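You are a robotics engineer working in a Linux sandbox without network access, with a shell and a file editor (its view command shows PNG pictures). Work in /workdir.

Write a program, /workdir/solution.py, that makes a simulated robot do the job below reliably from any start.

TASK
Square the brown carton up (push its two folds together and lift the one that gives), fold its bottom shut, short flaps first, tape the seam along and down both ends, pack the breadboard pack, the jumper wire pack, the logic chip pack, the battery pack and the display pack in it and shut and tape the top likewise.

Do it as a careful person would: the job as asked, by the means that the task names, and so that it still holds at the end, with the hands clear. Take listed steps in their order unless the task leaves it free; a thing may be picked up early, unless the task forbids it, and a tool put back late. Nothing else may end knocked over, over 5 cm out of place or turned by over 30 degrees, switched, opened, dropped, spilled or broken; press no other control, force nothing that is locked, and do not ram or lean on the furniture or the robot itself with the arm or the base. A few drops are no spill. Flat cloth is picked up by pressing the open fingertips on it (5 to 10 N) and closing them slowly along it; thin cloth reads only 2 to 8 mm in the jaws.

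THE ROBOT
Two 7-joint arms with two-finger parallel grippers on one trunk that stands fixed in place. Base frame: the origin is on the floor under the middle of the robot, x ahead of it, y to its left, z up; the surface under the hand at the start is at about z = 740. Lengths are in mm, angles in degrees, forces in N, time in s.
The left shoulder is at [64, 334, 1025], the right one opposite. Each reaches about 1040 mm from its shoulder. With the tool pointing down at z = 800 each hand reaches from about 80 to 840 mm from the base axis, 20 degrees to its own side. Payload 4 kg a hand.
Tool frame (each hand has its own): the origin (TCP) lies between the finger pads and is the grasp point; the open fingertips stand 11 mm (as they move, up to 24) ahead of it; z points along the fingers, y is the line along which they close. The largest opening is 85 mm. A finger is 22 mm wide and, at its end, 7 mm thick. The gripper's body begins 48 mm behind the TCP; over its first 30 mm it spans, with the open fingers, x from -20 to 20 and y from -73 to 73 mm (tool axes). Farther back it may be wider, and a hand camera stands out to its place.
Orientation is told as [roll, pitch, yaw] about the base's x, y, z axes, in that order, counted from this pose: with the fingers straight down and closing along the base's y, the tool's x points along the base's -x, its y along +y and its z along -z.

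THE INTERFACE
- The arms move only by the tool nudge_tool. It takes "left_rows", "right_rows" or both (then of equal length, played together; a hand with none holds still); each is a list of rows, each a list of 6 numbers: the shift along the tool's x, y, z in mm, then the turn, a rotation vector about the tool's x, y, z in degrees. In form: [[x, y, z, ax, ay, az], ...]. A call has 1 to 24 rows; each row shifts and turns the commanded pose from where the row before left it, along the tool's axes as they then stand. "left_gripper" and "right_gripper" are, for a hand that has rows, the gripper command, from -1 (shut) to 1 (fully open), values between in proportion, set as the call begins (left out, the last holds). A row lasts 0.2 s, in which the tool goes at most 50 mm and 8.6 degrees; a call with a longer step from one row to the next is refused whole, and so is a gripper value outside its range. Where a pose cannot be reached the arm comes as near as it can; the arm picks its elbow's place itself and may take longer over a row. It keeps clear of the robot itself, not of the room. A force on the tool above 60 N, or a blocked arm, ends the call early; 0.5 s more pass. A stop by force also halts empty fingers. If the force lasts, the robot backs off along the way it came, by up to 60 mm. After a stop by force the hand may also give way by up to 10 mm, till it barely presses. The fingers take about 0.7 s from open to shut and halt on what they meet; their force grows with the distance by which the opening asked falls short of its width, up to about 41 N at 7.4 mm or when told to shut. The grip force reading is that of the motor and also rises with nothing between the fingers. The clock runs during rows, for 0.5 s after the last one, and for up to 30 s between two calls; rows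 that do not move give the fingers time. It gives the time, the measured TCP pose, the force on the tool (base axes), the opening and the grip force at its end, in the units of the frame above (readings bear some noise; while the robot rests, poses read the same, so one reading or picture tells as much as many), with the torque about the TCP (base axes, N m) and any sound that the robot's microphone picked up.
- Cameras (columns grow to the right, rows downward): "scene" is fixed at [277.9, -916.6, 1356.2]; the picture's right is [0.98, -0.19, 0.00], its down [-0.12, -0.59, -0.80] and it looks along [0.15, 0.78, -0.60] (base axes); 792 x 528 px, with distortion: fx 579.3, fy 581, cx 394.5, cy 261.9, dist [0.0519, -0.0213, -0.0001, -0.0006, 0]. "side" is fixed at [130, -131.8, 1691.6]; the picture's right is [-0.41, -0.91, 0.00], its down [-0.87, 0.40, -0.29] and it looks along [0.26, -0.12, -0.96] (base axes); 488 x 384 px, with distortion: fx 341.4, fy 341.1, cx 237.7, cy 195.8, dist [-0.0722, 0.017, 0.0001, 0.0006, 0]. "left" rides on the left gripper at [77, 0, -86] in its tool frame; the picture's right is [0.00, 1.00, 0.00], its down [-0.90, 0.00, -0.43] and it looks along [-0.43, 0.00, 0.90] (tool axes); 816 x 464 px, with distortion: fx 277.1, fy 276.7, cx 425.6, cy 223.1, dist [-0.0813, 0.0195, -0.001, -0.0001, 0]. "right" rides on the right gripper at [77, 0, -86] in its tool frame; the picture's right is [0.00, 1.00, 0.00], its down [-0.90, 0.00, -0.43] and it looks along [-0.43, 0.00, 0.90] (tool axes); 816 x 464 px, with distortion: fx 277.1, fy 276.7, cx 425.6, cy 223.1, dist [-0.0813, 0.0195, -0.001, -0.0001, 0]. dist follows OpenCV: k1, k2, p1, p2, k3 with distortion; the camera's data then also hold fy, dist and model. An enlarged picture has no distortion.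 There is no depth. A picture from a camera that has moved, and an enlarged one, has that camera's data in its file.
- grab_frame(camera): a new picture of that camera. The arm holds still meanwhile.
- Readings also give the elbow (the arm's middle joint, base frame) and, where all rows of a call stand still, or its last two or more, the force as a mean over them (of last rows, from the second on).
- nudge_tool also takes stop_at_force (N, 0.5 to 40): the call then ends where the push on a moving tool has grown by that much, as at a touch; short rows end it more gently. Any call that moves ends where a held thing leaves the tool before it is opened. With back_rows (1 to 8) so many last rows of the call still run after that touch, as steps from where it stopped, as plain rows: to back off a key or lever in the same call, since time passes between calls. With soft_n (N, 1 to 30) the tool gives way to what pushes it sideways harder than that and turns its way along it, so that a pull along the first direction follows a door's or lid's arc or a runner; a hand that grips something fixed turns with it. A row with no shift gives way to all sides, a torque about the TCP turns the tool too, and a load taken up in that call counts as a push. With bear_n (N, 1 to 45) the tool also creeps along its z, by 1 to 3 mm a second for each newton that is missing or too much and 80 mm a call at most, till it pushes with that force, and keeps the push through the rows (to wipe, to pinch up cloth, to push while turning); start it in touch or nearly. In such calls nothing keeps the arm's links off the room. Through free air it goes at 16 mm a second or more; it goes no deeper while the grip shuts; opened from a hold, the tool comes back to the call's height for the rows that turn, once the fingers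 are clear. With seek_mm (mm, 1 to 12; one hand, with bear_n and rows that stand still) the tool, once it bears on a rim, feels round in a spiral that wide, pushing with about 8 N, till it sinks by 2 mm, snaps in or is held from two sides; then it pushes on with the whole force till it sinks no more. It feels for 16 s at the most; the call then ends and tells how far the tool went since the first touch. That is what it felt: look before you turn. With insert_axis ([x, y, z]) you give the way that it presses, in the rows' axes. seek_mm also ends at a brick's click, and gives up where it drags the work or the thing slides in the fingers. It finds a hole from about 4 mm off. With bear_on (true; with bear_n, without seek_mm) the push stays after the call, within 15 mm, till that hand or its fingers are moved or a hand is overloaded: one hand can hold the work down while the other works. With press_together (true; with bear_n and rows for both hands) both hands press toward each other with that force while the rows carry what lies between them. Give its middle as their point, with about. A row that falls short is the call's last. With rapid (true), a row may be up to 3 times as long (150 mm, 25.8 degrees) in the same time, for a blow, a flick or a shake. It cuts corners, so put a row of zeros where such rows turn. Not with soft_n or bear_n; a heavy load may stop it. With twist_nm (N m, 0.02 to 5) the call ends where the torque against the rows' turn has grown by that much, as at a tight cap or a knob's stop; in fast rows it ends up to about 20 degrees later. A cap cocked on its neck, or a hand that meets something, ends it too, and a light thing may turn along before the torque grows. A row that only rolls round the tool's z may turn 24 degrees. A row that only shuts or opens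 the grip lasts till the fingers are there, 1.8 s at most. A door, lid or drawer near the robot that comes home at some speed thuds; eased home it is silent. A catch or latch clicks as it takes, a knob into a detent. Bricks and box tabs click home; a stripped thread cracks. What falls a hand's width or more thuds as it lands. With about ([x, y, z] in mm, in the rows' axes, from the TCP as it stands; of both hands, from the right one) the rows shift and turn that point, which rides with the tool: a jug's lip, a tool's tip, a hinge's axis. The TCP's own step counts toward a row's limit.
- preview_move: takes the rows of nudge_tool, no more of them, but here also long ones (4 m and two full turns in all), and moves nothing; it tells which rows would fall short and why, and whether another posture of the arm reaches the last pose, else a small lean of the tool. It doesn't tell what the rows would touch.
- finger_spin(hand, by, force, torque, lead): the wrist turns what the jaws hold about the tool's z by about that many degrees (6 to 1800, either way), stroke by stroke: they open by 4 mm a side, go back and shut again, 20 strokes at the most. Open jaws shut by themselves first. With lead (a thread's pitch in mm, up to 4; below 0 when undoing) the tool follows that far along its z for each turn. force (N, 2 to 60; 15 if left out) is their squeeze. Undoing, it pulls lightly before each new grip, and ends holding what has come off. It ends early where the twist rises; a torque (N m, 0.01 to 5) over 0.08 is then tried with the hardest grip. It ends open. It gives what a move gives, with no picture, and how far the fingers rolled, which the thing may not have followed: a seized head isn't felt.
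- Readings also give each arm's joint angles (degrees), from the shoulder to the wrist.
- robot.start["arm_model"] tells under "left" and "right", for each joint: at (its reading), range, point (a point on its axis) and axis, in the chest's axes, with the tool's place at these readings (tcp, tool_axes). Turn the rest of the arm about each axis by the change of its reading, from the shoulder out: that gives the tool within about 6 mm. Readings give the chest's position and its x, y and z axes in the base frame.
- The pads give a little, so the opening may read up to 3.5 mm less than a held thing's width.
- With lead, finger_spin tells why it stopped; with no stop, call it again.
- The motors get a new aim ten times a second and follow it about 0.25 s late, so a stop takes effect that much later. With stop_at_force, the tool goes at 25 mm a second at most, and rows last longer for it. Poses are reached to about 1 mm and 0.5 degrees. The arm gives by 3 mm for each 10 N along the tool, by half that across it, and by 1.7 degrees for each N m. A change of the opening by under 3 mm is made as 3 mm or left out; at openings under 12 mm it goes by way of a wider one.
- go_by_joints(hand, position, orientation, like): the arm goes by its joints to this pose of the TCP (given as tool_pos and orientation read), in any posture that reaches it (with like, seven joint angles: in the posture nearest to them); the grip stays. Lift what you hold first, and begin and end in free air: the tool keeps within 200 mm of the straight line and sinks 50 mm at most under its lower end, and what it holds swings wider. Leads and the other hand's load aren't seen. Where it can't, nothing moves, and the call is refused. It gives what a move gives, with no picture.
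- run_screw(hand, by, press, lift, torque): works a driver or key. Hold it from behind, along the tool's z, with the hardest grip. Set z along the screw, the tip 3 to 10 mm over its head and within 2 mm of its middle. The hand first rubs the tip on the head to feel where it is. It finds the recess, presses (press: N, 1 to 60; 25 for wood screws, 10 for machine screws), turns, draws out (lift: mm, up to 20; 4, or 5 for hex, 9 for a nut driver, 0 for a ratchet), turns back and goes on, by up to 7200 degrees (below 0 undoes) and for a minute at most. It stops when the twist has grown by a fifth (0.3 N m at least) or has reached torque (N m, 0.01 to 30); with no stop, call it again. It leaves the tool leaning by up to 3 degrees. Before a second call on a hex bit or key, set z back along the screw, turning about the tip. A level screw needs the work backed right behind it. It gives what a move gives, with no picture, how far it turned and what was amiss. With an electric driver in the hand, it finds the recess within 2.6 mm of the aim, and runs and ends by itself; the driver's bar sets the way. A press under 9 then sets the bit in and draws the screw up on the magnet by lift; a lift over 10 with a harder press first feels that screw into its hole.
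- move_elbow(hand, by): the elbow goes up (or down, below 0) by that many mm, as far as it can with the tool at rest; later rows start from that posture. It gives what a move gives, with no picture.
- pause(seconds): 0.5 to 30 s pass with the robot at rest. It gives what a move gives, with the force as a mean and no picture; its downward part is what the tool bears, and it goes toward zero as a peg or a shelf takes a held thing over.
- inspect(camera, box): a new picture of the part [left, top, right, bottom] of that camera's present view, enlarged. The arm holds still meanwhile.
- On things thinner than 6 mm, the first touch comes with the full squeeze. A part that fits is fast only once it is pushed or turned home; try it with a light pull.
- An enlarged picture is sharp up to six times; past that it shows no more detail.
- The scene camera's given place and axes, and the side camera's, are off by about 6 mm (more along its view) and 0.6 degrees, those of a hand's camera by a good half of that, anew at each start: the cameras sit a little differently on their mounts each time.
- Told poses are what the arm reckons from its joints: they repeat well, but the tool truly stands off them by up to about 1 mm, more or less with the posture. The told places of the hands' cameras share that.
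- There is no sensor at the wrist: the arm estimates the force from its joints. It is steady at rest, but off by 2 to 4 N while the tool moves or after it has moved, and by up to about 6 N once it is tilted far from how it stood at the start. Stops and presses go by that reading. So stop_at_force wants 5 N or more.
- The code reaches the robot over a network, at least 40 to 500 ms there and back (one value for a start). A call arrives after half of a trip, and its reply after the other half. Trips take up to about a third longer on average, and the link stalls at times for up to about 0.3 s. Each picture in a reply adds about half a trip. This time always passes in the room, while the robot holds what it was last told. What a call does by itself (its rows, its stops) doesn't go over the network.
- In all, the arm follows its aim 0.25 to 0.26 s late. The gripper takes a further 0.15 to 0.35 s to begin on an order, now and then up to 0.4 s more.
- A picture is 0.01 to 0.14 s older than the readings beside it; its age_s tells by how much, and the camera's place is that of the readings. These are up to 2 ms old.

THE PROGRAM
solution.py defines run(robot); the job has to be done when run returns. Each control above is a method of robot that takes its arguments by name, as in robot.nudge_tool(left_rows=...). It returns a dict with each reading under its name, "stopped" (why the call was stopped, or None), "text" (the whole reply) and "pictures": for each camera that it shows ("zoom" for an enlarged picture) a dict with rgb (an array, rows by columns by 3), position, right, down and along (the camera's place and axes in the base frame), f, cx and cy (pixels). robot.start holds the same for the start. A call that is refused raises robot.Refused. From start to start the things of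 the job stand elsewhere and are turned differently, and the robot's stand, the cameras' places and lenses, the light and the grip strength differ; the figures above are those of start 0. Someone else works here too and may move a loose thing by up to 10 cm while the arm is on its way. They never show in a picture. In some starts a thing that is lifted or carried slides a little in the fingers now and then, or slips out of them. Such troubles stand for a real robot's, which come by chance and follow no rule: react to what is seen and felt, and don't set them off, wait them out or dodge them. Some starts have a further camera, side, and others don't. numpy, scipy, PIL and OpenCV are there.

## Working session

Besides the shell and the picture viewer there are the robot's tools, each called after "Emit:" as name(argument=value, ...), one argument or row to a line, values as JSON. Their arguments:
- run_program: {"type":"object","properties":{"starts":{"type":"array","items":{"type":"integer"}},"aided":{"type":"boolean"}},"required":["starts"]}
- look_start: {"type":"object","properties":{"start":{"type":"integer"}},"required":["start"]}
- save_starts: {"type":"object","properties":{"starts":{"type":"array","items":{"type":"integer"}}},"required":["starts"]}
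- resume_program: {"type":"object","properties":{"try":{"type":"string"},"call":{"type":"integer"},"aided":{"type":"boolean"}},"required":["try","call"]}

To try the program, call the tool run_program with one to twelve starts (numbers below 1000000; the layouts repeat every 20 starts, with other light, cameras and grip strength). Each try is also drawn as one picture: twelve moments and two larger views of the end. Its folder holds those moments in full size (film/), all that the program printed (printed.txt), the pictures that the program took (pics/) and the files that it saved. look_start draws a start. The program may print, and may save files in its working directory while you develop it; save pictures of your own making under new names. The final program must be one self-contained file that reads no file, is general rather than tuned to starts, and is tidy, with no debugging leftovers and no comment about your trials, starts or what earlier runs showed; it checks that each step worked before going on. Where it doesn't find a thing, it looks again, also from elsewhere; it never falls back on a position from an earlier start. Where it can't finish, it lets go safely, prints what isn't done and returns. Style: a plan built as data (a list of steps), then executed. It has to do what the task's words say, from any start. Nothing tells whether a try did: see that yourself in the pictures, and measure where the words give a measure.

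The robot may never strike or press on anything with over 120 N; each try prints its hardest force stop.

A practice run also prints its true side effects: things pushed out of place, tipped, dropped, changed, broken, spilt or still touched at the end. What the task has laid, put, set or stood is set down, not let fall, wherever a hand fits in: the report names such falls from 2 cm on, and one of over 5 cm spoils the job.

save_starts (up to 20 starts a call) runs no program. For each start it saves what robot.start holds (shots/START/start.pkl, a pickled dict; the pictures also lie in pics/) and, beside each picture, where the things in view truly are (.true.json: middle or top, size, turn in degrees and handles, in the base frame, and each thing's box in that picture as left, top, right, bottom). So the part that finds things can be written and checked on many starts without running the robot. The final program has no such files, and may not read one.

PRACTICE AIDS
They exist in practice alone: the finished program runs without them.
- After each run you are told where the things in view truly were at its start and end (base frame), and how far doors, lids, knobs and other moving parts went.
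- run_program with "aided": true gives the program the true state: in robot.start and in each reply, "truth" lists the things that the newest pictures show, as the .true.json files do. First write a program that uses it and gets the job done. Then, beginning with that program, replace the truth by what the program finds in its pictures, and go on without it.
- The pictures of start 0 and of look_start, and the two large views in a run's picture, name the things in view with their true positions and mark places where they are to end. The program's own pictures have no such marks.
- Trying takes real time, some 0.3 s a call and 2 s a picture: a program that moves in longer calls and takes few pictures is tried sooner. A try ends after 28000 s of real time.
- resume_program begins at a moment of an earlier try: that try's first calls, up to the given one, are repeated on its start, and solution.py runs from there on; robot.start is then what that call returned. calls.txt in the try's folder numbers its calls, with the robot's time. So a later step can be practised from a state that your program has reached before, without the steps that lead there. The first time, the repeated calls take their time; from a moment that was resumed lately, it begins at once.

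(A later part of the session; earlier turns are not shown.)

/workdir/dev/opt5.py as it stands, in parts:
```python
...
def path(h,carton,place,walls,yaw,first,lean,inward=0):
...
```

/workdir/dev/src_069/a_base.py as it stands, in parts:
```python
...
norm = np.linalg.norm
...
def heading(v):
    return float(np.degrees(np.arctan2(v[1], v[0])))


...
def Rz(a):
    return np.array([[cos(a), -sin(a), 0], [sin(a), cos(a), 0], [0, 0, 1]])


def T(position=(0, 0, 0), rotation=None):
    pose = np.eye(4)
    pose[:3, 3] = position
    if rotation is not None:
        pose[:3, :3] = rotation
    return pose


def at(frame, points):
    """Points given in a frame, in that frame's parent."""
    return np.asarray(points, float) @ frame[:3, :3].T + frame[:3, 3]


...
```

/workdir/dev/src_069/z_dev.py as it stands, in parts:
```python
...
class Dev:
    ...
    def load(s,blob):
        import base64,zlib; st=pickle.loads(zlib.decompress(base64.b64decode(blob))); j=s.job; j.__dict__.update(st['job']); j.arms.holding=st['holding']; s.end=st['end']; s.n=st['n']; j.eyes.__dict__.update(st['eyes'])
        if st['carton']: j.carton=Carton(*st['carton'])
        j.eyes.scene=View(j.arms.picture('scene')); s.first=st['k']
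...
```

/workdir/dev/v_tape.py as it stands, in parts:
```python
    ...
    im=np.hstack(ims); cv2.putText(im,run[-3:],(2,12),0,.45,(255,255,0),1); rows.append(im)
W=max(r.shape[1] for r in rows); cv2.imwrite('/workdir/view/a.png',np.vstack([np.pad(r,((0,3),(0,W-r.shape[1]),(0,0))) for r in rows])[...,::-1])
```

Emit:
run_program(
  starts=[142,143,144,145,146,147,148,149,150,151],
)

```text
start 142: the program ran to its end; ended at 784 s after 418 calls; force stops 0; side effects: none; picture: runs/070_start142/film.png
truly, at the start (base frame, mm): brown carton middle [473.0, -131.0, 742.0], turned -85.0 degrees; breadboard pack middle [575.0, 95.0, 753.0], turned 95.0 degrees; brown carton inside top [434.0, -134.0, 818.0], turned -85.0 degrees; jumper wire pack middle [577.0, 180.0, 758.0], turned 95.0 degrees; logic chip pack middle [460.0, 82.0, 756.0], turned 95.0 degrees; battery pack middle [475.0, 168.0, 757.0], turned 95.0 degrees; display pack middle [384.0, 160.0, 755.0], turned 95.0 degrees; brown carton back wall middle [486.0, -280.0, 751.0], turned to 178.0 degrees (shut 90.0, open 0.0); brown carton back bottom flap middle [403.0, -288.0, 751.0], turned to 0.0 degrees (shut 90.0, open 0.0); brown carton back top flap middle [570.0, -273.0, 751.0], turned to 0.0 degrees (shut 90.0, open 0.0); brown carton left wall middle [471.0, -101.0, 748.0], turned to 2.0 degrees (shut 90.0, open 0.0); brown carton front bottom flap middle [390.0, -138.0, 742.0], turned to 0.0 degrees (shut 90.0, open 0.0); red tape gun middle [496.0, -446.0, 769.0], turned 1.0 degrees; brown carton front top flap middle [557.0, -124.0, 742.0], turned to 0.0 degrees (shut 90.0, open 0.0); brown carton left bottom flap middle [391.0, -108.0, 748.0], turned to 0.0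 degrees (shut 90.0, open 0.0); brown carton left top flap middle [550.0, -94.0, 748.0], turned to 0.0 degrees (shut 90.0, open 0.0)
truly, at the end (base frame, mm): brown carton middle [373.0, -170.0, 787.0], turned 35.0 degrees; breadboard pack middle [449.0, -211.0, 756.0], turned -55.0 degrees; brown carton inside top [417.0, -233.0, 748.0], turned 35.0 degrees; jumper wire pack middle [377.0, -261.0, 761.0], turned -55.0 degrees; logic chip pack middle [376.0, -260.0, 787.0], turned 125.0 degrees; battery pack middle [448.0, -211.0, 778.0], turned -55.0 degrees; display pack middle [447.0, -211.0, 802.0], turned -55.0 degrees; red tape gun middle [496.0, -446.0, 769.0], turned 1.0 degrees; brown carton back wall middle [463.0, -295.0, 787.0], turned to 90.8 degrees (shut 90.0, open 0.0); brown carton back top flap middle [441.0, -263.0, 833.0], turned to 90.2 degrees (shut 90.0, open 0.0); brown carton left top flap middle [362.0, -271.0, 829.0], turned to 90.0 degrees (shut 90.0, open 0.0); brown carton left wall middle [331.0, -294.0, 787.0], turned to 89.2 degrees (shut 90.0, open 0.0); brown carton back bottom flap middle [441.0, -263.0, 742.0], turned to 90.0 degrees (shut 90.0, open 0.0); brown carton left bottom flap middle [362.0, -271.0, 745.0], turned to 89.7 degrees (shut 90.0, open 0.0); brown carton front top flap middle [395.0, -201.0, 833.0], turned to 90.3 degrees (shut 90.0, open 0.0); brown carton right top flap middle [475.0, -193.0, 829.0], turned to 90.0 degrees (shut 90.0, open 0.0)
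truly, parts that move: brown carton back wall turns from 90 (shut) to 0 (open) degrees: 178 at the start, 45 to 178 on the way, 90.8 at the end; brown carton back bottom flap turns from 90 (shut) to 0 (open) degrees: 0 at the start, -0.3 to 90.3 on the way, 90 at the end; brown carton back top flap turns from 90 (shut) to 0 (open) degrees: 0 at the start, -1.4 to 90.3 on the way, 90.2 at the end; brown carton left wall turns from 90 (shut) to 0 (open) degrees: 2 at the start, 2 to 135 on the way, 89.2 at the end; brown carton front bottom flap turns from 90 (shut) to 0 (open) degrees: 0 at the start, 0 to 90.3 on the way, 90 at the end; brown carton front top flap turns from 90 (shut) to 0 (open) degrees: 0 at the start, -1.9 to 90.3 on the way, 90.3 at the end; brown carton left bottom flap turns from 90 (shut) to 0 (open) degrees: 0 at the start, 0 to 123.9 on the way, 89.7 at the end; brown carton left top flap turns from 90 (shut) to 0 (open) degrees: 0 at the start, 0 to 100.9 on the way, 90 at the end
The carton is packed, and taped at the bottom and at the top.

start 143: the program ran to its end; ended at 820 s after 431 calls; force stops 0; side effects: none; picture: runs/070_start143/film.png
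truly, at the start (base frame, mm): brown carton middle [407.0, -173.0, 742.0], turned -80.0 degrees; breadboard pack middle [480.0, 31.0, 753.0], turned 95.0 degrees; brown carton inside top [368.0, -180.0, 818.0], turned -80.0 degrees; jumper wire pack middle [482.0, 117.0, 758.0], turned 95.0 degrees; logic chip pack middle [365.0, 18.0, 756.0], turned 95.0 degrees; battery pack middle [379.0, 104.0, 757.0], turned 95.0 degrees; display pack middle [289.0, 96.0, 755.0], turned 95.0 degrees; black goods tray middle [396.0, 64.0, 746.0], turned 95.0 degrees; brown carton back wall middle [433.0, -321.0, 751.0], turned to 178.0 degrees (shut 90.0, open 0.0); brown carton back top flap middle [516.0, -306.0, 751.0], turned to 0.0 degrees (shut 90.0, open 0.0); orange resistor module middle [528.0, 298.0, 767.0], turned -90.0 degrees; brown carton back bottom flap middle [350.0, -336.0, 751.0], turned to 0.0 degrees (shut 90.0, open 0.0); link module middle [579.0, 298.0, 767.0], turned -90.0 degrees; brown carton left top flap middle [480.0, -130.0, 748.0], turned to 0.0 degrees (shut 90.0, open 0.0); brown carton front top flap middle [489.0, -159.0, 742.0], turned to 0.0 degrees (shut 90.0, open 0.0); brown carton left wall middle [401.0, -144.0, 748.0], turned to 2.0 degrees (shut 90.0, open 0.0)
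truly, at the end (base frame, mm): brown carton middle [331.0, -174.0, 787.0], turned 40.0 degrees; breadboard pack middle [411.0, -208.0, 756.0], turned -50.0 degrees; brown carton inside top [381.0, -232.0, 748.0], turned 40.0 degrees; jumper wire pack middle [341.0, -264.0, 761.0], turned 130.0 degrees; logic chip pack middle [343.0, -263.0, 787.0], turned 130.0 degrees; battery pack middle [407.0, -208.0, 778.0], turned -49.0 degrees; display pack middle [409.0, -207.0, 802.0], turned -49.0 degrees; red tape gun middle [452.0, -550.0, 769.0], turned 1.0 degrees; orange resistor module middle [528.0, 298.0, 767.0], turned -90.0 degrees; brown resistor module middle [528.0, 343.0, 767.0], turned -90.0 degrees; transistor module middle [528.0, 388.0, 767.0], turned -90.0 degrees; link module middle [579.0, 298.0, 767.0], turned -90.0 degrees; brown carton back wall middle [434.0, -288.0, 787.0], turned to 91.5 degrees (shut 90.0, open 0.0); brown carton left top flap middle [330.0, -275.0, 829.0], turned to 90.0 degrees (shut 90.0, open 0.0); link module middle [579.0, 343.0, 767.0], turned -90.0 degrees; black goods tray middle [396.0, 64.0, 746.0], turned 95.0 degrees
truly, parts that move: brown carton back wall turns from 90 (shut) to 0 (open) degrees: 178 at the start, 45.1 to 178 on the way, 91.5 at the end; brown carton back top flap turns from 90 (shut) to 0 (open) degrees: 0 at the start, -1.3 to 90.3 on the way, 90.2 at the end; brown carton back bottom flap turns from 90 (shut) to 0 (open) degrees: 0 at the start, 0 to 90.3 on the way, 90 at the end; brown carton left top flap turns from 90 (shut) to 0 (open) degrees: 0 at the start, 0 to 99.5 on the way, 90 at the end; brown carton front top flap turns from 90 (shut) to 0 (open) degrees: 0 at the start, -1.5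 to 90.3 on the way, 90.3 at the end; brown carton left wall turns from 90 (shut) to 0 (open) degrees: 2 at the start, 2 to 134.9 on the way, 88.5 at the end; brown carton left bottom flap turns from 90 (shut) to 0 (open) degrees: 0 at the start, 0 to 123.6 on the way, 89.7 at the end; brown carton front bottom flap turns from 90 (shut) to 0 (open) degrees: 0 at the start, 0 to 90.3 on the way, 90 at the end
The carton is packed, and taped at the bottom and at the top.

start 144: the program ran to its end; ended at 769 s after 437 calls; force stops 0; side effects: none; picture: runs/070_start144/film.png
truly, at the start (base frame, mm): brown carton middle [404.0, -274.0, 742.0], turned -85.0 degrees; breadboard pack middle [521.0, 94.0, 753.0], turned -173.0 degrees; brown carton inside top [365.0, -278.0, 818.0], turned -85.0 degrees; jumper wire pack middle [436.0, 92.0, 758.0], turned -173.0 degrees; logic chip pack middle [538.0, -20.0, 756.0], turned -173.0 degrees; battery pack middle [452.0, -9.0, 757.0], turned -173.0 degrees; display pack middle [464.0, -100.0, 755.0], turned -173.0 degrees; brown carton back wall middle [418.0, -423.0, 751.0], turned to 178.0 degrees (shut 90.0, open 0.0); brown carton right wall middle [421.0, -453.0, 744.0], turned to 2.0 degrees (shut 90.0, open 0.0); brown carton back bottom flap middle [335.0, -431.0, 751.0], turned to 0.0 degrees (shut 90.0, open 0.0); orange resistor module middle [528.0, 198.0, 767.0], turned -90.0 degrees; brown carton right bottom flap middle [342.0, -461.0, 744.0], turned to -0.0 degrees (shut 90.0, open 0.0); black goods tray middle [492.0, 9.0, 746.0], turned -173.0 degrees; brown carton back top flap middle [502.0, -415.0, 751.0], turned to 0.0 degrees (shut 90.0, open 0.0); brown carton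 right top flap middle [501.0, -446.0, 744.0], turned to -0.0 degrees (shut 90.0, open 0.0); red tape gun middle [399.0, -632.0, 769.0], turned 4.0 degrees
truly, at the end (base frame, mm): brown carton middle [341.0, -211.0, 787.0], turned 32.0 degrees; breadboard pack middle [411.0, -257.0, 756.0], turned 122.0 degrees; brown carton inside top [382.0, -276.0, 748.0], turned 32.0 degrees; jumper wire pack middle [338.0, -305.0, 761.0], turned -57.0 degrees; logic chip pack middle [338.0, -306.0, 787.0], turned 123.0 degrees; battery pack middle [411.0, -257.0, 778.0], turned 123.0 degrees; display pack middle [412.0, -257.0, 802.0], turned -57.0 degrees; red tape gun middle [399.0, -631.0, 769.0], turned 4.0 degrees; brown resistor module middle [528.0, 243.0, 767.0], turned -90.0 degrees; transistor module middle [528.0, 288.0, 767.0], turned -90.0 degrees; orange resistor module middle [528.0, 198.0, 767.0], turned -90.0 degrees; link module middle [579.0, 243.0, 767.0], turned -90.0 degrees; orange resistor module middle [579.0, 288.0, 767.0], turned -90.0 degrees; link module middle [579.0, 198.0, 767.0], turned -90.0 degrees; orange resistor module middle [630.0, 243.0, 767.0], turned -90.0 degrees; link module middle [630.0, 288.0, 767.0], turned -90.0 degrees
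truly, parts that move: brown carton back wall turns from 90 (shut) to 0 (open) degrees: 178 at the start, 45.2 to 178 on the way, 90.2 at the end; brown carton right wall turns from 90 (shut) to 0 (open) degrees: 2 at the start, 2 to 134.8 on the way, 89.8 at the end; brown carton back bottom flap turns from 90 (shut) to 0 (open) degrees: 0 at the start, 0 to 90.3 on the way, 90 at the end; brown carton right bottom flap turns from 90 (shut) to 0 (open) degrees: -0 at the start, -0 to 123.5 on the way, 89.7 at the end; brown carton back top flap turns from 90 (shut) to 0 (open) degrees: 0 at the start, -1.5 to 90.3 on the way, 90.2 at the end; brown carton right top flap turns from 90 (shut) to 0 (open) degrees: -0 at the start, -0 to 101 on the way, 90 at the end; brown carton left wall turns from 90 (shut) to 0 (open) degrees: 2 at the start, 2 to 134.8 on the way, 89.8 at the end; brown carton left top flap turns from 90 (shut) to 0 (open) degrees: 0 at the start, 0 to 100.6 on the way, 90 at the end
The carton is packed, and taped at the bottom and at the top.

start 145: the program ran to its end; ended at 877 s after 418 calls; force stops 0; side effects: none; picture: runs/070_start145/film.png
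truly, at the start (base frame, mm): brown carton middle [447.0, -223.0, 742.0], turned -59.0 degrees; breadboard pack middle [366.0, 11.0, 753.0], turned 2.0 degrees; brown carton inside top [413.0, -244.0, 818.0], turned -59.0 degrees; jumper wire pack middle [451.0, 5.0, 758.0], turned 2.0 degrees; logic chip pack middle [360.0, 126.0, 756.0], turned 2.0 degrees; battery pack middle [445.0, 107.0, 757.0], turned 2.0 degrees; display pack middle [441.0, 198.0, 755.0], turned 2.0 degrees; brown carton back wall middle [524.0, -352.0, 751.0], turned to 178.0 degrees (shut 90.0, open 0.0); brown carton back bottom flap middle [452.0, -395.0, 751.0], turned to 0.0 degrees (shut 90.0, open 0.0); brown carton right wall middle [540.0, -378.0, 744.0], turned to 2.0 degrees (shut 90.0, open 0.0); brown carton right bottom flap middle [471.0, -419.0, 744.0], turned to -0.0 degrees (shut 90.0, open 0.0); black goods tray middle [403.0, 93.0, 746.0], turned 2.0 degrees; brown carton back top flap middle [596.0, -309.0, 751.0], turned to 0.0 degrees (shut 90.0, open 0.0); brown carton right top flap middle [608.0, -337.0, 744.0], turned to -0.0 degrees (shut 90.0, open 0.0); orange resistor module middle [578.0, 248.0, 767.0], turned -90.0 degrees; brown carton front bottom flap middle [375.0, -266.0, 742.0], turned to 0.0 degrees (shut 90.0, open 0.0)
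truly, at the end (base frame, mm): brown carton middle [375.0, -170.0, 787.0], turned 35.0 degrees; breadboard pack middle [450.0, -214.0, 756.0], turned -54.0 degrees; brown carton inside top [419.0, -233.0, 748.0], turned 35.0 degrees; jumper wire pack middle [375.0, -264.0, 761.0], turned -55.0 degrees; logic chip pack middle [375.0, -263.0, 787.0], turned 125.0 degrees; battery pack middle [449.0, -212.0, 778.0], turned -55.0 degrees; display pack middle [449.0, -212.0, 802.0], turned -55.0 degrees; red tape gun middle [511.0, -573.0, 769.0], turned -19.0 degrees; orange resistor module middle [578.0, 248.0, 767.0], turned -90.0 degrees; brown resistor module middle [578.0, 293.0, 767.0], turned -90.0 degrees; transistor module middle [578.0, 338.0, 767.0], turned -90.0 degrees; link module middle [629.0, 248.0, 767.0], turned -90.0 degrees; black goods tray middle [403.0, 93.0, 746.0], turned 2.0 degrees; link module middle [629.0, 293.0, 767.0], turned -90.0 degrees; brown carton back wall middle [465.0, -294.0, 787.0], turned to 91.4 degrees (shut 90.0, open 0.0); orange resistor module middle [629.0, 338.0, 767.0], turned -90.0 degrees
truly, parts that move: brown carton back wall turns from 90 (shut) to 0 (open) degrees: 178 at the start, 45.1 to 178 on the way, 91.4 at the end; brown carton back bottom flap turns from 90 (shut) to 0 (open) degrees: 0 at the start, 0 to 90.3 on the way, 90 at the end; brown carton right wall turns from 90 (shut) to 0 (open) degrees: 2 at the start, 2 to 91.7 on the way, 88.6 at the end; brown carton right bottom flap turns from 90 (shut) to 0 (open) degrees: -0 at the start, -0 to 124.2 on the way, 89.7 at the end; brown carton back top flap turns from 90 (shut) to 0 (open) degrees: 0 at the start, -1.3 to 90.3 on the way, 90.2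 at the end; brown carton right top flap turns from 90 (shut) to 0 (open) degrees: -0 at the start, -0 to 99.8 on the way, 90 at the end; brown carton front bottom flap turns from 90 (shut) to 0 (open) degrees: 0 at the start, 0 to 90.3 on the way, 90 at the end; brown carton left wall turns from 90 (shut) to 0 (open) degrees: 2 at the start, 2 to 134.9 on the way, 88.6 at the end
The carton is packed, and taped at the bottom and at the top.

start 146: the program ran to its end; ended at 678 s after 387 calls; force stops 0; side effects: none; picture: runs/070_start146/film.png
truly, at the start (base frame, mm): brown carton middle [434.0, -194.0, 742.0], turned -108.0 degrees; breadboard pack middle [388.0, 135.0, 753.0], turned -95.0 degrees; brown carton inside top [396.0, -181.0, 818.0], turned -108.0 degrees; jumper wire pack middle [370.0, 51.0, 758.0], turned -95.0 degrees; logic chip pack middle [503.0, 126.0, 756.0], turned -95.0 degrees; battery pack middle [473.0, 44.0, 757.0], turned -95.0 degrees; display pack middle [564.0, 35.0, 755.0], turned -95.0 degrees; black goods tray middle [464.0, 87.0, 746.0], turned -95.0 degrees; brown carton back top flap middle [466.0, -362.0, 751.0], turned to 0.0 degrees (shut 90.0, open 0.0); orange resistor module middle [578.0, 298.0, 767.0], turned -90.0 degrees; brown carton right top flap middle [453.0, -390.0, 744.0], turned to -0.0 degrees (shut 90.0, open 0.0); link module middle [629.0, 298.0, 767.0], turned -90.0 degrees; red tape gun middle [523.0, -579.0, 769.0], turned -5.0 degrees; brown resistor module middle [578.0, 343.0, 767.0], turned -90.0 degrees; transistor module middle [680.0, 298.0, 767.0], turned -90.0 degrees; brown carton back wall middle [386.0, -336.0, 751.0], turned to 178.0 degrees (shut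 90.0, open 0.0)
truly, at the end (base frame, mm): brown carton middle [379.0, -169.0, 787.0], turned 34.0 degrees; breadboard pack middle [452.0, -214.0, 756.0], turned 125.0 degrees; brown carton inside top [422.0, -232.0, 748.0], turned 34.0 degrees; jumper wire pack middle [379.0, -263.0, 761.0], turned -55.0 degrees; logic chip pack middle [380.0, -264.0, 787.0], turned -55.0 degrees; battery pack middle [450.0, -214.0, 778.0], turned 125.0 degrees; display pack middle [453.0, -213.0, 802.0], turned 125.0 degrees; brown carton right top flap middle [480.0, -193.0, 829.0], turned to 90.0 degrees (shut 90.0, open 0.0); brown carton right wall middle [512.0, -171.0, 787.0], turned to 88.9 degrees (shut 90.0, open 0.0); red tape gun middle [523.0, -578.0, 769.0], turned -6.0 degrees; brown carton front top flap middle [400.0, -200.0, 833.0], turned to 90.3 degrees (shut 90.0, open 0.0); brown carton back top flap middle [446.0, -263.0, 833.0], turned to 90.2 degrees (shut 90.0, open 0.0); carton leaflet middle [816.0, -66.0, 873.0], turned -101.0 degrees; brown carton back wall middle [468.0, -294.0, 787.0], turned to 91.1 degrees (shut 90.0, open 0.0); brown carton front bottom flap middle [400.0, -200.0, 742.0], turned to 90.0 degrees (shut 90.0, open 0.0); black goods tray middle [464.0, 87.0, 746.0], turned -95.0 degrees
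truly, parts that move: brown carton back top flap turns from 90 (shut) to 0 (open) degrees: 0 at the start, -1.4 to 90.3 on the way, 90.2 at the end; brown carton right top flap turns from 90 (shut) to 0 (open) degrees: -0 at the start, -0 to 100.1 on the way, 90 at the end; brown carton back wall turns from 90 (shut) to 0 (open) degrees: 178 at the start, 45.2 to 178 on the way, 91.1 at the end; brown carton left wall turns from 90 (shut) to 0 (open) degrees: 2 at the start, 2 to 134.8 on the way, 88.9 at the end; brown carton left bottom flap turns from 90 (shut) to 0 (open) degrees: 0 at the start, 0 to 122.8 on the way, 89.7 at the end; brown carton front bottom flap turns from 90 (shut) to 0 (open) degrees: 0 at the start, 0 to 90.3 on the way, 90 at the end; brown carton left top flap turns from 90 (shut) to 0 (open) degrees: 0 at the start, 0 to 100.5 on the way, 90 at the end; brown carton front top flap turns from 90 (shut) to 0 (open) degrees: 0 at the start, -2.4 to 90.3 on the way, 90.3 at the end
The carton is packed, and taped at the bottom and at the top.

start 147: the program ran to its end; ended at 934 s after 434 calls; force stops 0; side effects: none; picture: runs/070_start147/film.png
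truly, at the start (base frame, mm): brown carton middle [386.0, -276.0, 742.0], turned -84.0 degrees; breadboard pack middle [463.0, 83.0, 753.0], turned 170.0 degrees; brown carton inside top [347.0, -280.0, 818.0], turned -84.0 degrees; jumper wire pack middle [381.0, 107.0, 758.0], turned 170.0 degrees; logic chip pack middle [446.0, -31.0, 756.0], turned 170.0 degrees; battery pack middle [366.0, 5.0, 757.0], turned 170.0 degrees; display pack middle [351.0, -85.0, 755.0], turned 170.0 degrees; red tape gun middle [435.0, -593.0, 769.0], turned 2.0 degrees; black goods tray middle [410.0, 11.0, 746.0], turned 170.0 degrees; brown carton right top flap middle [484.0, -447.0, 744.0], turned to -0.0 degrees (shut 90.0, open 0.0); brown carton right wall middle [404.0, -455.0, 744.0], turned to 2.0 degrees (shut 90.0, open 0.0); brown carton back top flap middle [484.0, -417.0, 751.0], turned to 0.0 degrees (shut 90.0, open 0.0); brown carton back wall middle [401.0, -425.0, 751.0], turned to 178.0 degrees (shut 90.0, open 0.0); brown carton right bottom flap middle [324.0, -463.0, 744.0], turned to -0.0 degrees (shut 90.0, open 0.0); brown carton back bottom flap middle [318.0, -434.0, 751.0], turned to 0.0 degrees (shut 90.0, open 0.0); brown carton left wall middle [383.0, -246.0, 748.0], turned to 2.0 degrees (shut 90.0, open 0.0)
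truly, at the end (base frame, mm): brown carton middle [340.0, -214.0, 787.0], turned 33.0 degrees; breadboard pack middle [413.0, -257.0, 756.0], turned 123.0 degrees; brown carton inside top [382.0, -278.0, 748.0], turned 33.0 degrees; jumper wire pack middle [339.0, -305.0, 761.0], turned -57.0 degrees; logic chip pack middle [339.0, -305.0, 787.0], turned 123.0 degrees; battery pack middle [412.0, -258.0, 778.0], turned 123.0 degrees; display pack middle [411.0, -258.0, 802.0], turned -57.0 degrees; red tape gun middle [435.0, -593.0, 769.0], turned 2.0 degrees; brown resistor module middle [528.0, 243.0, 767.0], turned -90.0 degrees; transistor module middle [528.0, 288.0, 767.0], turned -90.0 degrees; orange resistor module middle [528.0, 198.0, 767.0], turned -90.0 degrees; link module middle [579.0, 243.0, 767.0], turned -90.0 degrees; brown carton back wall middle [426.0, -341.0, 787.0], turned to 91.1 degrees (shut 90.0, open 0.0); orange resistor module middle [579.0, 288.0, 767.0], turned -90.0 degrees; link module middle [579.0, 198.0, 767.0], turned -90.0 degrees; brown carton back top flap middle [405.0, -309.0, 833.0], turned to 90.2 degrees (shut 90.0, open 0.0)
truly, parts that move: brown carton right top flap turns from 90 (shut) to 0 (open) degrees: -0 at the start, -0 to 100.3 on the way, 90 at the end; brown carton right wall turns from 90 (shut) to 0 (open) degrees: 2 at the start, 2 to 134.8 on the way, 88.9 at the end; brown carton back top flap turns from 90 (shut) to 0 (open) degrees: 0 at the start, -1.3 to 90.3 on the way, 90.2 at the end; brown carton back wall turns from 90 (shut) to 0 (open) degrees: 178 at the start, 45.2 to 178 on the way, 91.1 at the end; brown carton right bottom flap turns from 90 (shut) to 0 (open) degrees: -0 at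 the start, -0 to 124 on the way, 89.7 at the end; brown carton back bottom flap turns from 90 (shut) to 0 (open) degrees: 0 at the start, 0 to 90.3 on the way, 90 at the end; brown carton left wall turns from 90 (shut) to 0 (open) degrees: 2 at the start, 2 to 134.8 on the way, 88.9 at the end; brown carton left top flap turns from 90 (shut) to 0 (open) degrees: 0 at the start, 0 to 100.5 on the way, 90 at the end
The carton is packed, and taped at the bottom and at the top.

start 148: the program ran to its end; ended at 837 s after 428 calls; force stops 0; side effects: none; picture: runs/070_start148/film.png
truly, at the start (base frame, mm): brown carton middle [434.0, -113.0, 742.0], turned -90.0 degrees; breadboard pack middle [414.0, 287.0, 753.0], turned 166.0 degrees; brown carton inside top [395.0, -113.0, 818.0], turned -90.0 degrees; jumper wire pack middle [334.0, 317.0, 758.0], turned 166.0 degrees; logic chip pack middle [387.0, 175.0, 756.0], turned 166.0 degrees; battery pack middle [311.0, 217.0, 757.0], turned 166.0 degrees; display pack middle [288.0, 129.0, 755.0], turned 166.0 degrees; brown carton back top flap middle [518.0, -263.0, 751.0], turned to 0.0 degrees (shut 90.0, open 0.0); brown carton back wall middle [434.0, -263.0, 751.0], turned to 178.0 degrees (shut 90.0, open 0.0); brown carton front top flap middle [518.0, -114.0, 742.0], turned to 0.0 degrees (shut 90.0, open 0.0); brown carton left top flap middle [514.0, -83.0, 748.0], turned to 0.0 degrees (shut 90.0, open 0.0); brown carton left wall middle [434.0, -83.0, 748.0], turned to 2.0 degrees (shut 90.0, open 0.0); orange resistor module middle [528.0, 348.0, 767.0], turned -90.0 degrees; brown carton back bottom flap middle [350.0, -263.0, 751.0], turned to 0.0 degrees (shut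 90.0, open 0.0); carton leaflet middle [711.0, -78.0, 873.0], turned -108.0 degrees; link module middle [579.0, 348.0, 767.0], turned -90.0 degrees
truly, at the end (base frame, mm): brown carton middle [331.0, -174.0, 787.0], turned 40.0 degrees; breadboard pack middle [408.0, -211.0, 756.0], turned -49.0 degrees; brown carton inside top [381.0, -233.0, 748.0], turned 40.0 degrees; jumper wire pack middle [343.0, -268.0, 761.0], turned 131.0 degrees; logic chip pack middle [342.0, -265.0, 787.0], turned -50.0 degrees; battery pack middle [406.0, -210.0, 778.0], turned 131.0 degrees; display pack middle [407.0, -210.0, 802.0], turned 131.0 degrees; red tape gun middle [459.0, -452.0, 769.0], turned 2.0 degrees; brown carton back top flap middle [406.0, -262.0, 833.0], turned to 90.2 degrees (shut 90.0, open 0.0); brown carton back wall middle [431.0, -291.0, 787.0], turned to 90.0 degrees (shut 90.0, open 0.0); brown carton left top flap middle [329.0, -277.0, 829.0], turned to 90.0 degrees (shut 90.0, open 0.0); brown carton left wall middle [300.0, -302.0, 787.0], turned to 90.0 degrees (shut 90.0, open 0.0); black goods tray middle [355.0, 219.0, 746.0], turned 166.0 degrees; brown carton left bottom flap middle [329.0, -277.0, 745.0], turned to 89.7 degrees (shut 90.0, open 0.0); brown carton back bottom flap middle [406.0, -262.0, 742.0], turned to 90.0 degrees (shut 90.0, open 0.0); orange resistor module middle [528.0, 348.0, 767.0], turned -90.0 degrees
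truly, parts that move: brown carton back top flap turns from 90 (shut) to 0 (open) degrees: 0 at the start, -1 to 90.3 on the way, 90.2 at the end; brown carton back wall turns from 90 (shut) to 0 (open) degrees: 178 at the start, 45.1 to 178 on the way, 90 at the end; brown carton front top flap turns from 90 (shut) to 0 (open) degrees: 0 at the start, -2.2 to 90.3 on the way, 90.3 at the end; brown carton left top flap turns from 90 (shut) to 0 (open) degrees: 0 at the start, 0 to 100.9 on the way, 90 at the end; brown carton left wall turns from 90 (shut) to 0 (open) degrees: 2 at the start, 2 to 134.9 on the way, 90 at the end; brown carton back bottom flap turns from 90 (shut) to 0 (open) degrees: 0 at the start, 0 to 90.3 on the way, 90 at the end; brown carton left bottom flap turns from 90 (shut) to 0 (open) degrees: 0 at the start, 0 to 122.8 on the way, 89.7 at the end; brown carton front bottom flap turns from 90 (shut) to 0 (open) degrees: 0 at the start, 0 to 90.3 on the way, 90 at the end
The carton is packed, and taped at the bottom and at the top.

start 149: the program ran to its end; ended at 831 s after 422 calls; force stops 0; side effects: none; picture: runs/070_start149/film.png
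truly, at the start (base frame, mm): brown carton middle [479.0, -252.0, 742.0], turned -87.0 degrees; breadboard pack middle [459.0, -23.0, 753.0], turned -7.0 degrees; brown carton inside top [439.0, -255.0, 818.0], turned -87.0 degrees; jumper wire pack middle [542.0, -44.0, 758.0], turned -7.0 degrees; logic chip pack middle [471.0, 91.0, 756.0], turned -7.0 degrees; battery pack middle [551.0, 59.0, 757.0], turned -7.0 degrees; display pack middle [562.0, 149.0, 755.0], turned -7.0 degrees; black goods tray middle [508.0, 51.0, 746.0], turned -7.0 degrees; brown carton back wall middle [488.0, -402.0, 751.0], turned to 178.0 degrees (shut 90.0, open 0.0); brown carton back top flap middle [571.0, -397.0, 751.0], turned to 0.0 degrees (shut 90.0, open 0.0); orange resistor module middle [578.0, 248.0, 767.0], turned -90.0 degrees; brown carton back bottom flap middle [404.0, -407.0, 751.0], turned to 0.0 degrees (shut 90.0, open 0.0); red tape gun middle [467.0, -596.0, 769.0], turned -24.0 degrees; brown carton right bottom flap middle [410.0, -437.0, 744.0], turned to -0.0 degrees (shut 90.0, open 0.0); link module middle [629.0, 248.0, 767.0], turned -90.0 degrees; brown resistor module middle [578.0, 293.0, 767.0], turned -90.0 degrees
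truly, at the end (base frame, mm): brown carton middle [374.0, -170.0, 787.0], turned 35.0 degrees; breadboard pack middle [447.0, -213.0, 756.0], turned 125.0 degrees; brown carton inside top [417.0, -233.0, 748.0], turned 35.0 degrees; jumper wire pack middle [374.0, -262.0, 761.0], turned -56.0 degrees; logic chip pack middle [374.0, -264.0, 787.0], turned 124.0 degrees; battery pack middle [447.0, -213.0, 778.0], turned -55.0 degrees; display pack middle [447.0, -212.0, 802.0], turned -56.0 degrees; red tape gun middle [467.0, -597.0, 769.0], turned -24.0 degrees; orange resistor module middle [578.0, 248.0, 767.0], turned -90.0 degrees; brown resistor module middle [578.0, 293.0, 767.0], turned -90.0 degrees; transistor module middle [578.0, 338.0, 767.0], turned -90.0 degrees; link module middle [629.0, 248.0, 767.0], turned -90.0 degrees; link module middle [629.0, 293.0, 767.0], turned -90.0 degrees; orange resistor module middle [629.0, 338.0, 767.0], turned -90.0 degrees; brown carton back wall middle [464.0, -294.0, 787.0], turned to 91.3 degrees (shut 90.0, open 0.0); black goods tray middle [508.0, 51.0, 746.0], turned -7.0 degrees
truly, parts that move: brown carton back wall turns from 90 (shut) to 0 (open) degrees: 178 at the start, 45 to 178 on the way, 91.3 at the end; brown carton back top flap turns from 90 (shut) to 0 (open) degrees: 0 at the start, -1.3 to 90.3 on the way, 90.2 at the end; brown carton back bottom flap turns from 90 (shut) to 0 (open) degrees: 0 at the start, 0 to 90.3 on the way, 90 at the end; brown carton right bottom flap turns from 90 (shut) to 0 (open) degrees: -0 at the start, -0 to 123.7 on the way, 89.7 at the end; brown carton left bottom flap turns from 90 (shut) to 0 (open) degrees: 0 at the start, 0 to 123.9 on the way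, 89.7 at the end; brown carton left wall turns from 90 (shut) to 0 (open) degrees: 2 at the start, 2 to 135 on the way, 88.7 at the end; brown carton front bottom flap turns from 90 (shut) to 0 (open) degrees: 0 at the start, 0 to 90.3 on the way, 90 at the end; brown carton left top flap turns from 90 (shut) to 0 (open) degrees: 0 at the start, 0 to 100.4 on the way, 90 at the end
The carton is packed, and taped at the bottom and at the top.

start 150: the program ran to its end; ended at 831 s after 424 calls; force stops 0; side effects: none; picture: runs/070_start150/film.png
truly, at the start (base frame, mm): brown carton middle [382.0, -174.0, 742.0], turned -80.0 degrees; breadboard pack middle [386.0, 39.0, 753.0], turned -9.0 degrees; brown carton inside top [343.0, -181.0, 818.0], turned -80.0 degrees; jumper wire pack middle [468.0, 16.0, 758.0], turned -9.0 degrees; logic chip pack middle [402.0, 153.0, 756.0], turned -9.0 degrees; battery pack middle [482.0, 118.0, 757.0], turned -9.0 degrees; display pack middle [496.0, 208.0, 755.0], turned -9.0 degrees; black goods tray middle [438.0, 112.0, 746.0], turned -9.0 degrees; brown carton left wall middle [377.0, -145.0, 748.0], turned to 2.0 degrees (shut 90.0, open 0.0); brown carton left top flap middle [456.0, -131.0, 748.0], turned to 0.0 degrees (shut 90.0, open 0.0); brown carton front top flap middle [465.0, -160.0, 742.0], turned to 0.0 degrees (shut 90.0, open 0.0); brown carton back wall middle [408.0, -322.0, 751.0], turned to 178.0 degrees (shut 90.0, open 0.0); brown carton left bottom flap middle [299.0, -159.0, 748.0], turned to 0.0 degrees (shut 90.0, open 0.0); brown carton back top flap middle [491.0, -308.0, 751.0], turned to 0.0 degrees (shut 90.0, open 0.0); brown carton front bottom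 flap middle [300.0, -189.0, 742.0], turned to 0.0 degrees (shut 90.0, open 0.0); orange resistor module middle [528.0, 298.0, 767.0], turned -90.0 degrees
truly, at the end (base frame, mm): brown carton middle [330.0, -173.0, 787.0], turned 41.0 degrees; breadboard pack middle [408.0, -208.0, 756.0], turned -49.0 degrees; brown carton inside top [380.0, -231.0, 748.0], turned 41.0 degrees; jumper wire pack middle [342.0, -266.0, 761.0], turned -49.0 degrees; logic chip pack middle [343.0, -266.0, 787.0], turned 131.0 degrees; battery pack middle [408.0, -208.0, 778.0], turned -50.0 degrees; display pack middle [409.0, -209.0, 802.0], turned -49.0 degrees; red tape gun middle [414.0, -549.0, 769.0], turned -22.0 degrees; orange resistor module middle [528.0, 298.0, 767.0], turned -90.0 degrees; brown resistor module middle [528.0, 343.0, 767.0], turned -90.0 degrees; brown carton left top flap middle [328.0, -276.0, 829.0], turned to 90.0 degrees (shut 90.0, open 0.0); brown carton left wall middle [299.0, -301.0, 787.0], turned to 89.4 degrees (shut 90.0, open 0.0); black goods tray middle [438.0, 112.0, 746.0], turned -9.0 degrees; brown carton back wall middle [431.0, -289.0, 787.0], turned to 90.6 degrees (shut 90.0, open 0.0); transistor module middle [528.0, 388.0, 767.0], turned -90.0 degrees; brown carton back top flap middle [406.0, -260.0, 833.0], turned to 90.2 degrees (shut 90.0, open 0.0)
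truly, parts that move: brown carton left wall turns from 90 (shut) to 0 (open) degrees: 2 at the start, 2 to 135 on the way, 89.4 at the end; brown carton left top flap turns from 90 (shut) to 0 (open) degrees: 0 at the start, 0 to 100.3 on the way, 90 at the end; brown carton front top flap turns from 90 (shut) to 0 (open) degrees: 0 at the start, -1.8 to 90.3 on the way, 90.3 at the end; brown carton back wall turns from 90 (shut) to 0 (open) degrees: 178 at the start, 45 to 178 on the way, 90.6 at the end; brown carton left bottom flap turns from 90 (shut) to 0 (open) degrees: 0 at the start, 0 to 123.6 on the way, 89.7 at the end; brown carton back top flap turns from 90 (shut) to 0 (open) degrees: 0 at the start, -1.5 to 90.3 on the way, 90.2 at the end; brown carton front bottom flap turns from 90 (shut) to 0 (open) degrees: 0 at the start, 0 to 90.3 on the way, 90 at the end; brown carton right wall turns from 90 (shut) to 0 (open) degrees: 2 at the start, 2 to 135 on the way, 89.4 at the end
The carton is packed, and taped at the bottom and at the top.

start 151: the program ran to its end; ended at 851 s after 419 calls; force stops 0; side effects: none; picture: runs/070_start151/film.png
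truly, at the start (base frame, mm): brown carton middle [542.0, -270.0, 742.0], turned -79.0 degrees; breadboard pack middle [598.0, -44.0, 753.0], turned 81.0 degrees; brown carton inside top [503.0, -278.0, 818.0], turned -79.0 degrees; jumper wire pack middle [621.0, 38.0, 758.0], turned 81.0 degrees; logic chip pack middle [484.0, -28.0, 756.0], turned 81.0 degrees; battery pack middle [519.0, 51.0, 757.0], turned 81.0 degrees; display pack middle [429.0, 65.0, 755.0], turned 81.0 degrees; black goods tray middle [525.0, 8.0, 746.0], turned 81.0 degrees; brown carton back bottom flap middle [488.0, -433.0, 751.0], turned to 0.0 degrees (shut 90.0, open 0.0); brown carton right bottom flap middle [497.0, -462.0, 744.0], turned to -0.0 degrees (shut 90.0, open 0.0); orange resistor module middle [628.0, 248.0, 767.0], turned -90.0 degrees; red tape gun middle [533.0, -612.0, 769.0], turned -9.0 degrees; brown carton back wall middle [570.0, -417.0, 751.0], turned to 178.0 degrees (shut 90.0, open 0.0); brown carton right wall middle [576.0, -447.0, 744.0], turned to 2.0 degrees (shut 90.0, open 0.0); link module middle [679.0, 248.0, 767.0], turned -90.0 degrees; brown resistor module middle [628.0, 293.0, 767.0], turned -90.0 degrees
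truly, at the end (base frame, mm): brown carton middle [430.0, -164.0, 787.0], turned 28.0 degrees; breadboard pack middle [499.0, -215.0, 756.0], turned -61.0 degrees; brown carton inside top [466.0, -231.0, 748.0], turned 28.0 degrees; jumper wire pack middle [420.0, -257.0, 761.0], turned -61.0 degrees; logic chip pack middle [420.0, -256.0, 787.0], turned 119.0 degrees; battery pack middle [497.0, -215.0, 778.0], turned -61.0 degrees; display pack middle [497.0, -215.0, 802.0], turned -61.0 degrees; red tape gun middle [533.0, -613.0, 769.0], turned -9.0 degrees; orange resistor module middle [628.0, 248.0, 767.0], turned -90.0 degrees; brown resistor module middle [628.0, 293.0, 767.0], turned -90.0 degrees; transistor module middle [628.0, 338.0, 767.0], turned -90.0 degrees; link module middle [679.0, 248.0, 767.0], turned -90.0 degrees; link module middle [679.0, 293.0, 767.0], turned -90.0 degrees; orange resistor module middle [679.0, 338.0, 767.0], turned -90.0 degrees; transistor module middle [730.0, 248.0, 767.0], turned -90.0 degrees; orange resistor module middle [730.0, 293.0, 767.0], turned -90.0 degrees
truly, parts that move: brown carton back bottom flap turns from 90 (shut) to 0 (open) degrees: 0 at the start, -0.1 to 90.3 on the way, 90 at the end; brown carton right bottom flap turns from 90 (shut) to 0 (open) degrees: -0 at the start, -0 to 123.5 on the way, 89.7 at the end; brown carton back wall turns from 90 (shut) to 0 (open) degrees: 178 at the start, 45.1 to 178 on the way, 90.1 at the end; brown carton right wall turns from 90 (shut) to 0 (open) degrees: 2 at the start, 2 to 91.6 on the way, 89.9 at the end; brown carton left bottom flap turns from 90 (shut) to 0 (open) degrees: 0 at the start, 0 to 123.9 on the way, 89.7 at the end; brown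 carton left wall turns from 90 (shut) to 0 (open) degrees: 2 at the start, 2 to 134.9 on the way, 89.9 at the end; brown carton front bottom flap turns from 90 (shut) to 0 (open) degrees: 0 at the start, 0 to 90.3 on the way, 90 at the end; brown carton left top flap turns from 90 (shut) to 0 (open) degrees: 0 at the start, 0 to 99.9 on the way, 90 at the end
The carton is packed, and taped at the bottom and at the top.
```

```bash
cd /workdir; cp solution.py dev/final_070.py; for r in runs/070_*; do echo "## $r: $(cat $r/printed.txt | tr '\n' '|' | cut -c1-400)"; done; ls runs/070_start142 runs/070_start142/film; ls runs/070_start142/pics | tail -12; tail -22 runs/070_start142/calls.txt | cut -c1-160; cat runs/070_start142/pics/$(ls runs/070_start142/pics | grep json | tail -1) | head -c 900
```

```text
## runs/070_start142: The carton is packed, and taped at the bottom and at the top.|
## runs/070_start143: The carton is packed, and taped at the bottom and at the top.|
## runs/070_start144: The carton is packed, and taped at the bottom and at the top.|
## runs/070_start145: The carton is packed, and taped at the bottom and at the top.|
## runs/070_start146: The carton is packed, and taped at the bottom and at the top.|
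## runs/070_start147: The carton is packed, and taped at the bottom and at the top.|
## runs/070_start148: The carton is packed, and taped at the bottom and at the top.|
## runs/070_start149: The carton is packed, and taped at the bottom and at the top.|
## runs/070_start150: The carton is packed, and taped at the bottom and at the top.|
## runs/070_start151: The carton is packed, and taped at the bottom and at the top.|
runs/070_start142:
calls.txt
film
film.png
pics
printed.txt
solution.py

runs/070_start142/film:
00_0s.png
01_48s.png
02_112s.png
03_171s.png
04_246s.png
05_395s.png
06_436s.png
07_512s.png
08_575s.png
09_627s.png
10_744s.png
11_784s.png
428_right.json
428_right.png
433_right.json
433_right.png
436_right.json
436_right.png
438_right.json
438_right.png
444_right.json
444_right.png
450_right.json
450_right.png
397 751.3 s grab_frame
398 753.1 s nudge_tool
399 755.1 s nudge_tool
400 757.2 s nudge_tool
401 759.9 s nudge_tool
402 760.1 s grab_frame
403 763.4 s nudge_tool
404 765.1 s nudge_tool
405 765.2 s grab_frame
406 766.6 s nudge_tool
407 766.8 s grab_frame
408 770.0 s nudge_tool
409 772.3 s nudge_tool
410 773.7 s nudge_tool
411 774.6 s nudge_tool
412 776.1 s nudge_tool
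413 776.2 s grab_frame
414 777.4 s nudge_tool
415 779.5 s nudge_tool
416 781.8 s nudge_tool
417 783.8 s nudge_tool
418 784.0 s grab_frame
{"position": [507.9, -463.9, 1040.9], "right": [0.0099, -1.0, -0.0002], "down": [-0.9812, -0.0098, 0.1925], "along": [-0.1925, -0.0017, -0.9813], "f": 277.1, "cx": 425.6, "cy": 223.1, "fy": 276.7, "dist": [-0.0813, 0.0195, -0.001, -0.0001, 0], "model": "radial", "age_s": 0.096}
```

View /workdir/runs/070_start142/film.png

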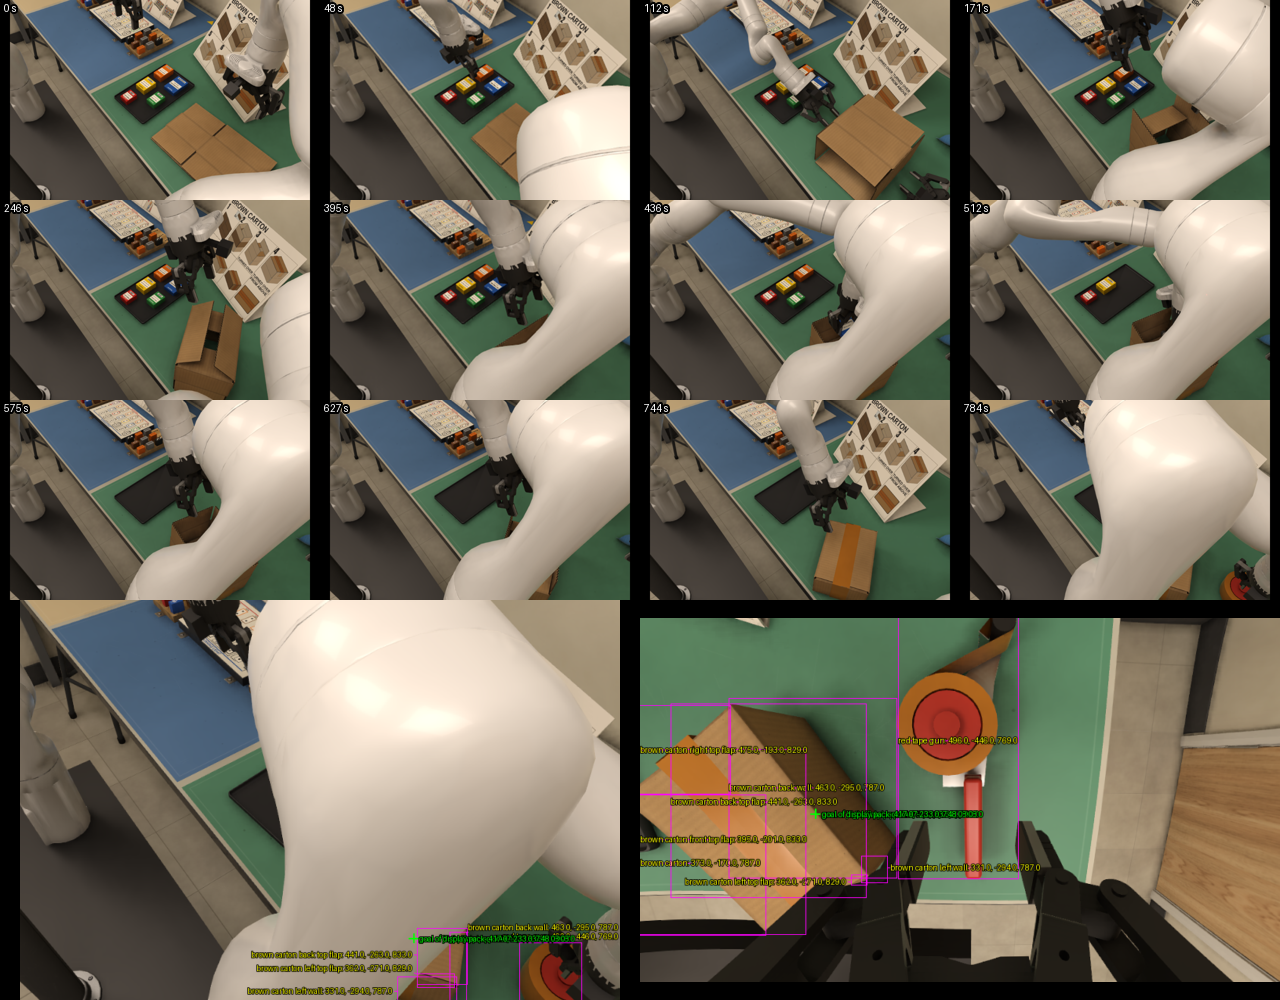

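```bash
cd /workdir && cat > dev/v_tapef.py <<'EOF'
"""v_tapef.py RUN...: unfolded tape (far end, seam, near end) of bottom and top from a final build's pictures"""
import sys,glob,json,os,re,cv2,numpy as np
sys.path.insert(0,'/workdir'); import importlib.util
sp=importlib.util.spec_from_file_location('S','/workdir/dev/final_070.py'); S=importlib.util.module_from_spec(sp); sp.loader.exec_module(S)
def proj(j,P):
    R=np.array([j['right'],j['down'],j['along']]); Q=(P.reshape(-1,3)-j['position'])@R.T
    K=np.array([[j['f'],0,j['cx']],[0,j['fy'],j['cy']],[0,0,1.]])
    return cv2.projectPoints(Q,np.zeros(3),np.zeros(3),K,np.array(j['dist'],float))[0].reshape(*P.shape[:2],2).astype(np.float32)
rows=[]
for run in sys.argv[1:]:
    fs=sorted(glob.glob(run+'/pics/*_left.json'),key=lambda f:int(os.path.basename(f).split('_')[0])); J=[json.load(open(f)) for f in fs]
    ims=[]
    for i in range(1,len(J)-1):
        a,b=J[i],J[i+1]; d=np.subtract(b['position'],a['position'])
        if abs(np.linalg.norm(d)-380)<6 and abs(d[2])<4 and a['along'][2]<-.99 and abs(a['position'][2]-1026)<8:
            mid=np.add(a['position'],b['position'])/2; top=S.T([mid[0],mid[1],740+2*S.LID],S.Rz(S.heading(d)-90)); parts=[]
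            for k,end in((i,-1),(i-1,0),(i+1,1)):
                if end: P=np.stack(np.meshgrid(np.arange(-48,48),[end*(S.LENGTH+S.CARD)],np.arange(0,-96,-1)[::end],indexing='ij'),-1)[:,0]
                else: P=np.stack(np.meshgrid(np.arange(-48,48),np.arange(-109,109),[0],indexing='ij'),-1)[:,:,0]
                uv=proj(J[k],S.at(top,P)); im=cv2.remap(cv2.imread(fs[k][:-4]+'png'),uv[...,0],uv[...,1],1).astype(float)
                parts+=[np.clip(im*170/np.percentile(im[...,2],70),0,255).astype(np.uint8),np.full((96,2,3),255,np.uint8)]
            ims+=parts+[np.zeros((96,14,3),np.uint8)]
    im=np.hstack(ims or [np.zeros((96,60,3),np.uint8)]); cv2.putText(im,run.split('start')[-1],(2,12),0,.45,(0,255,255),1); rows.append(im)
W=max(r.shape[1] for r in rows); cv2.imwrite('/workdir/view/a.png',np.vstack([np.pad(r,((0,3),(0,W-r.shape[1]),(0,0))) for r in rows]))
EOF
./py dev/v_tapef.py runs/070_*
```

```text
(no output)
```

View /workdir/view/a.png

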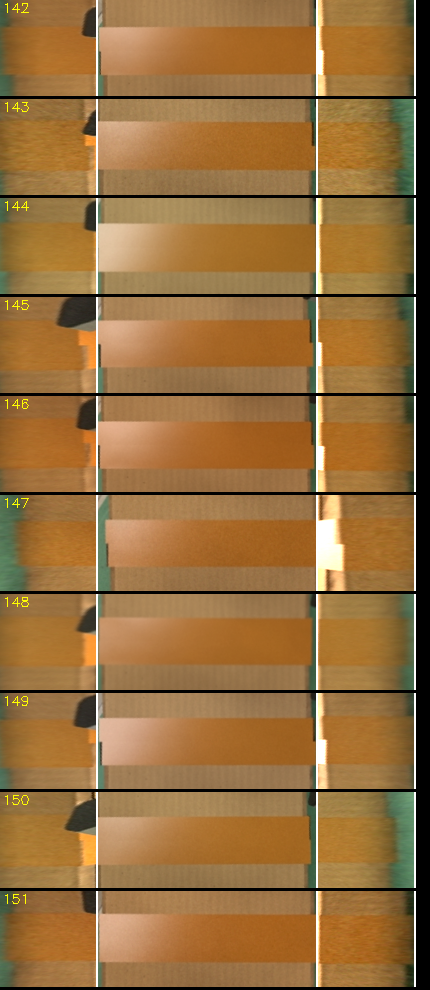

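```bash
cd /workdir && sed -i "s/ and abs(a\['position'\]\[2\]-1026)<8//; s/740+2\*S.LID\]/mid[2]-190]/" dev/v_tapef.py && ./py dev/v_tapef.py runs/070_*
```

```text
(no output)
```

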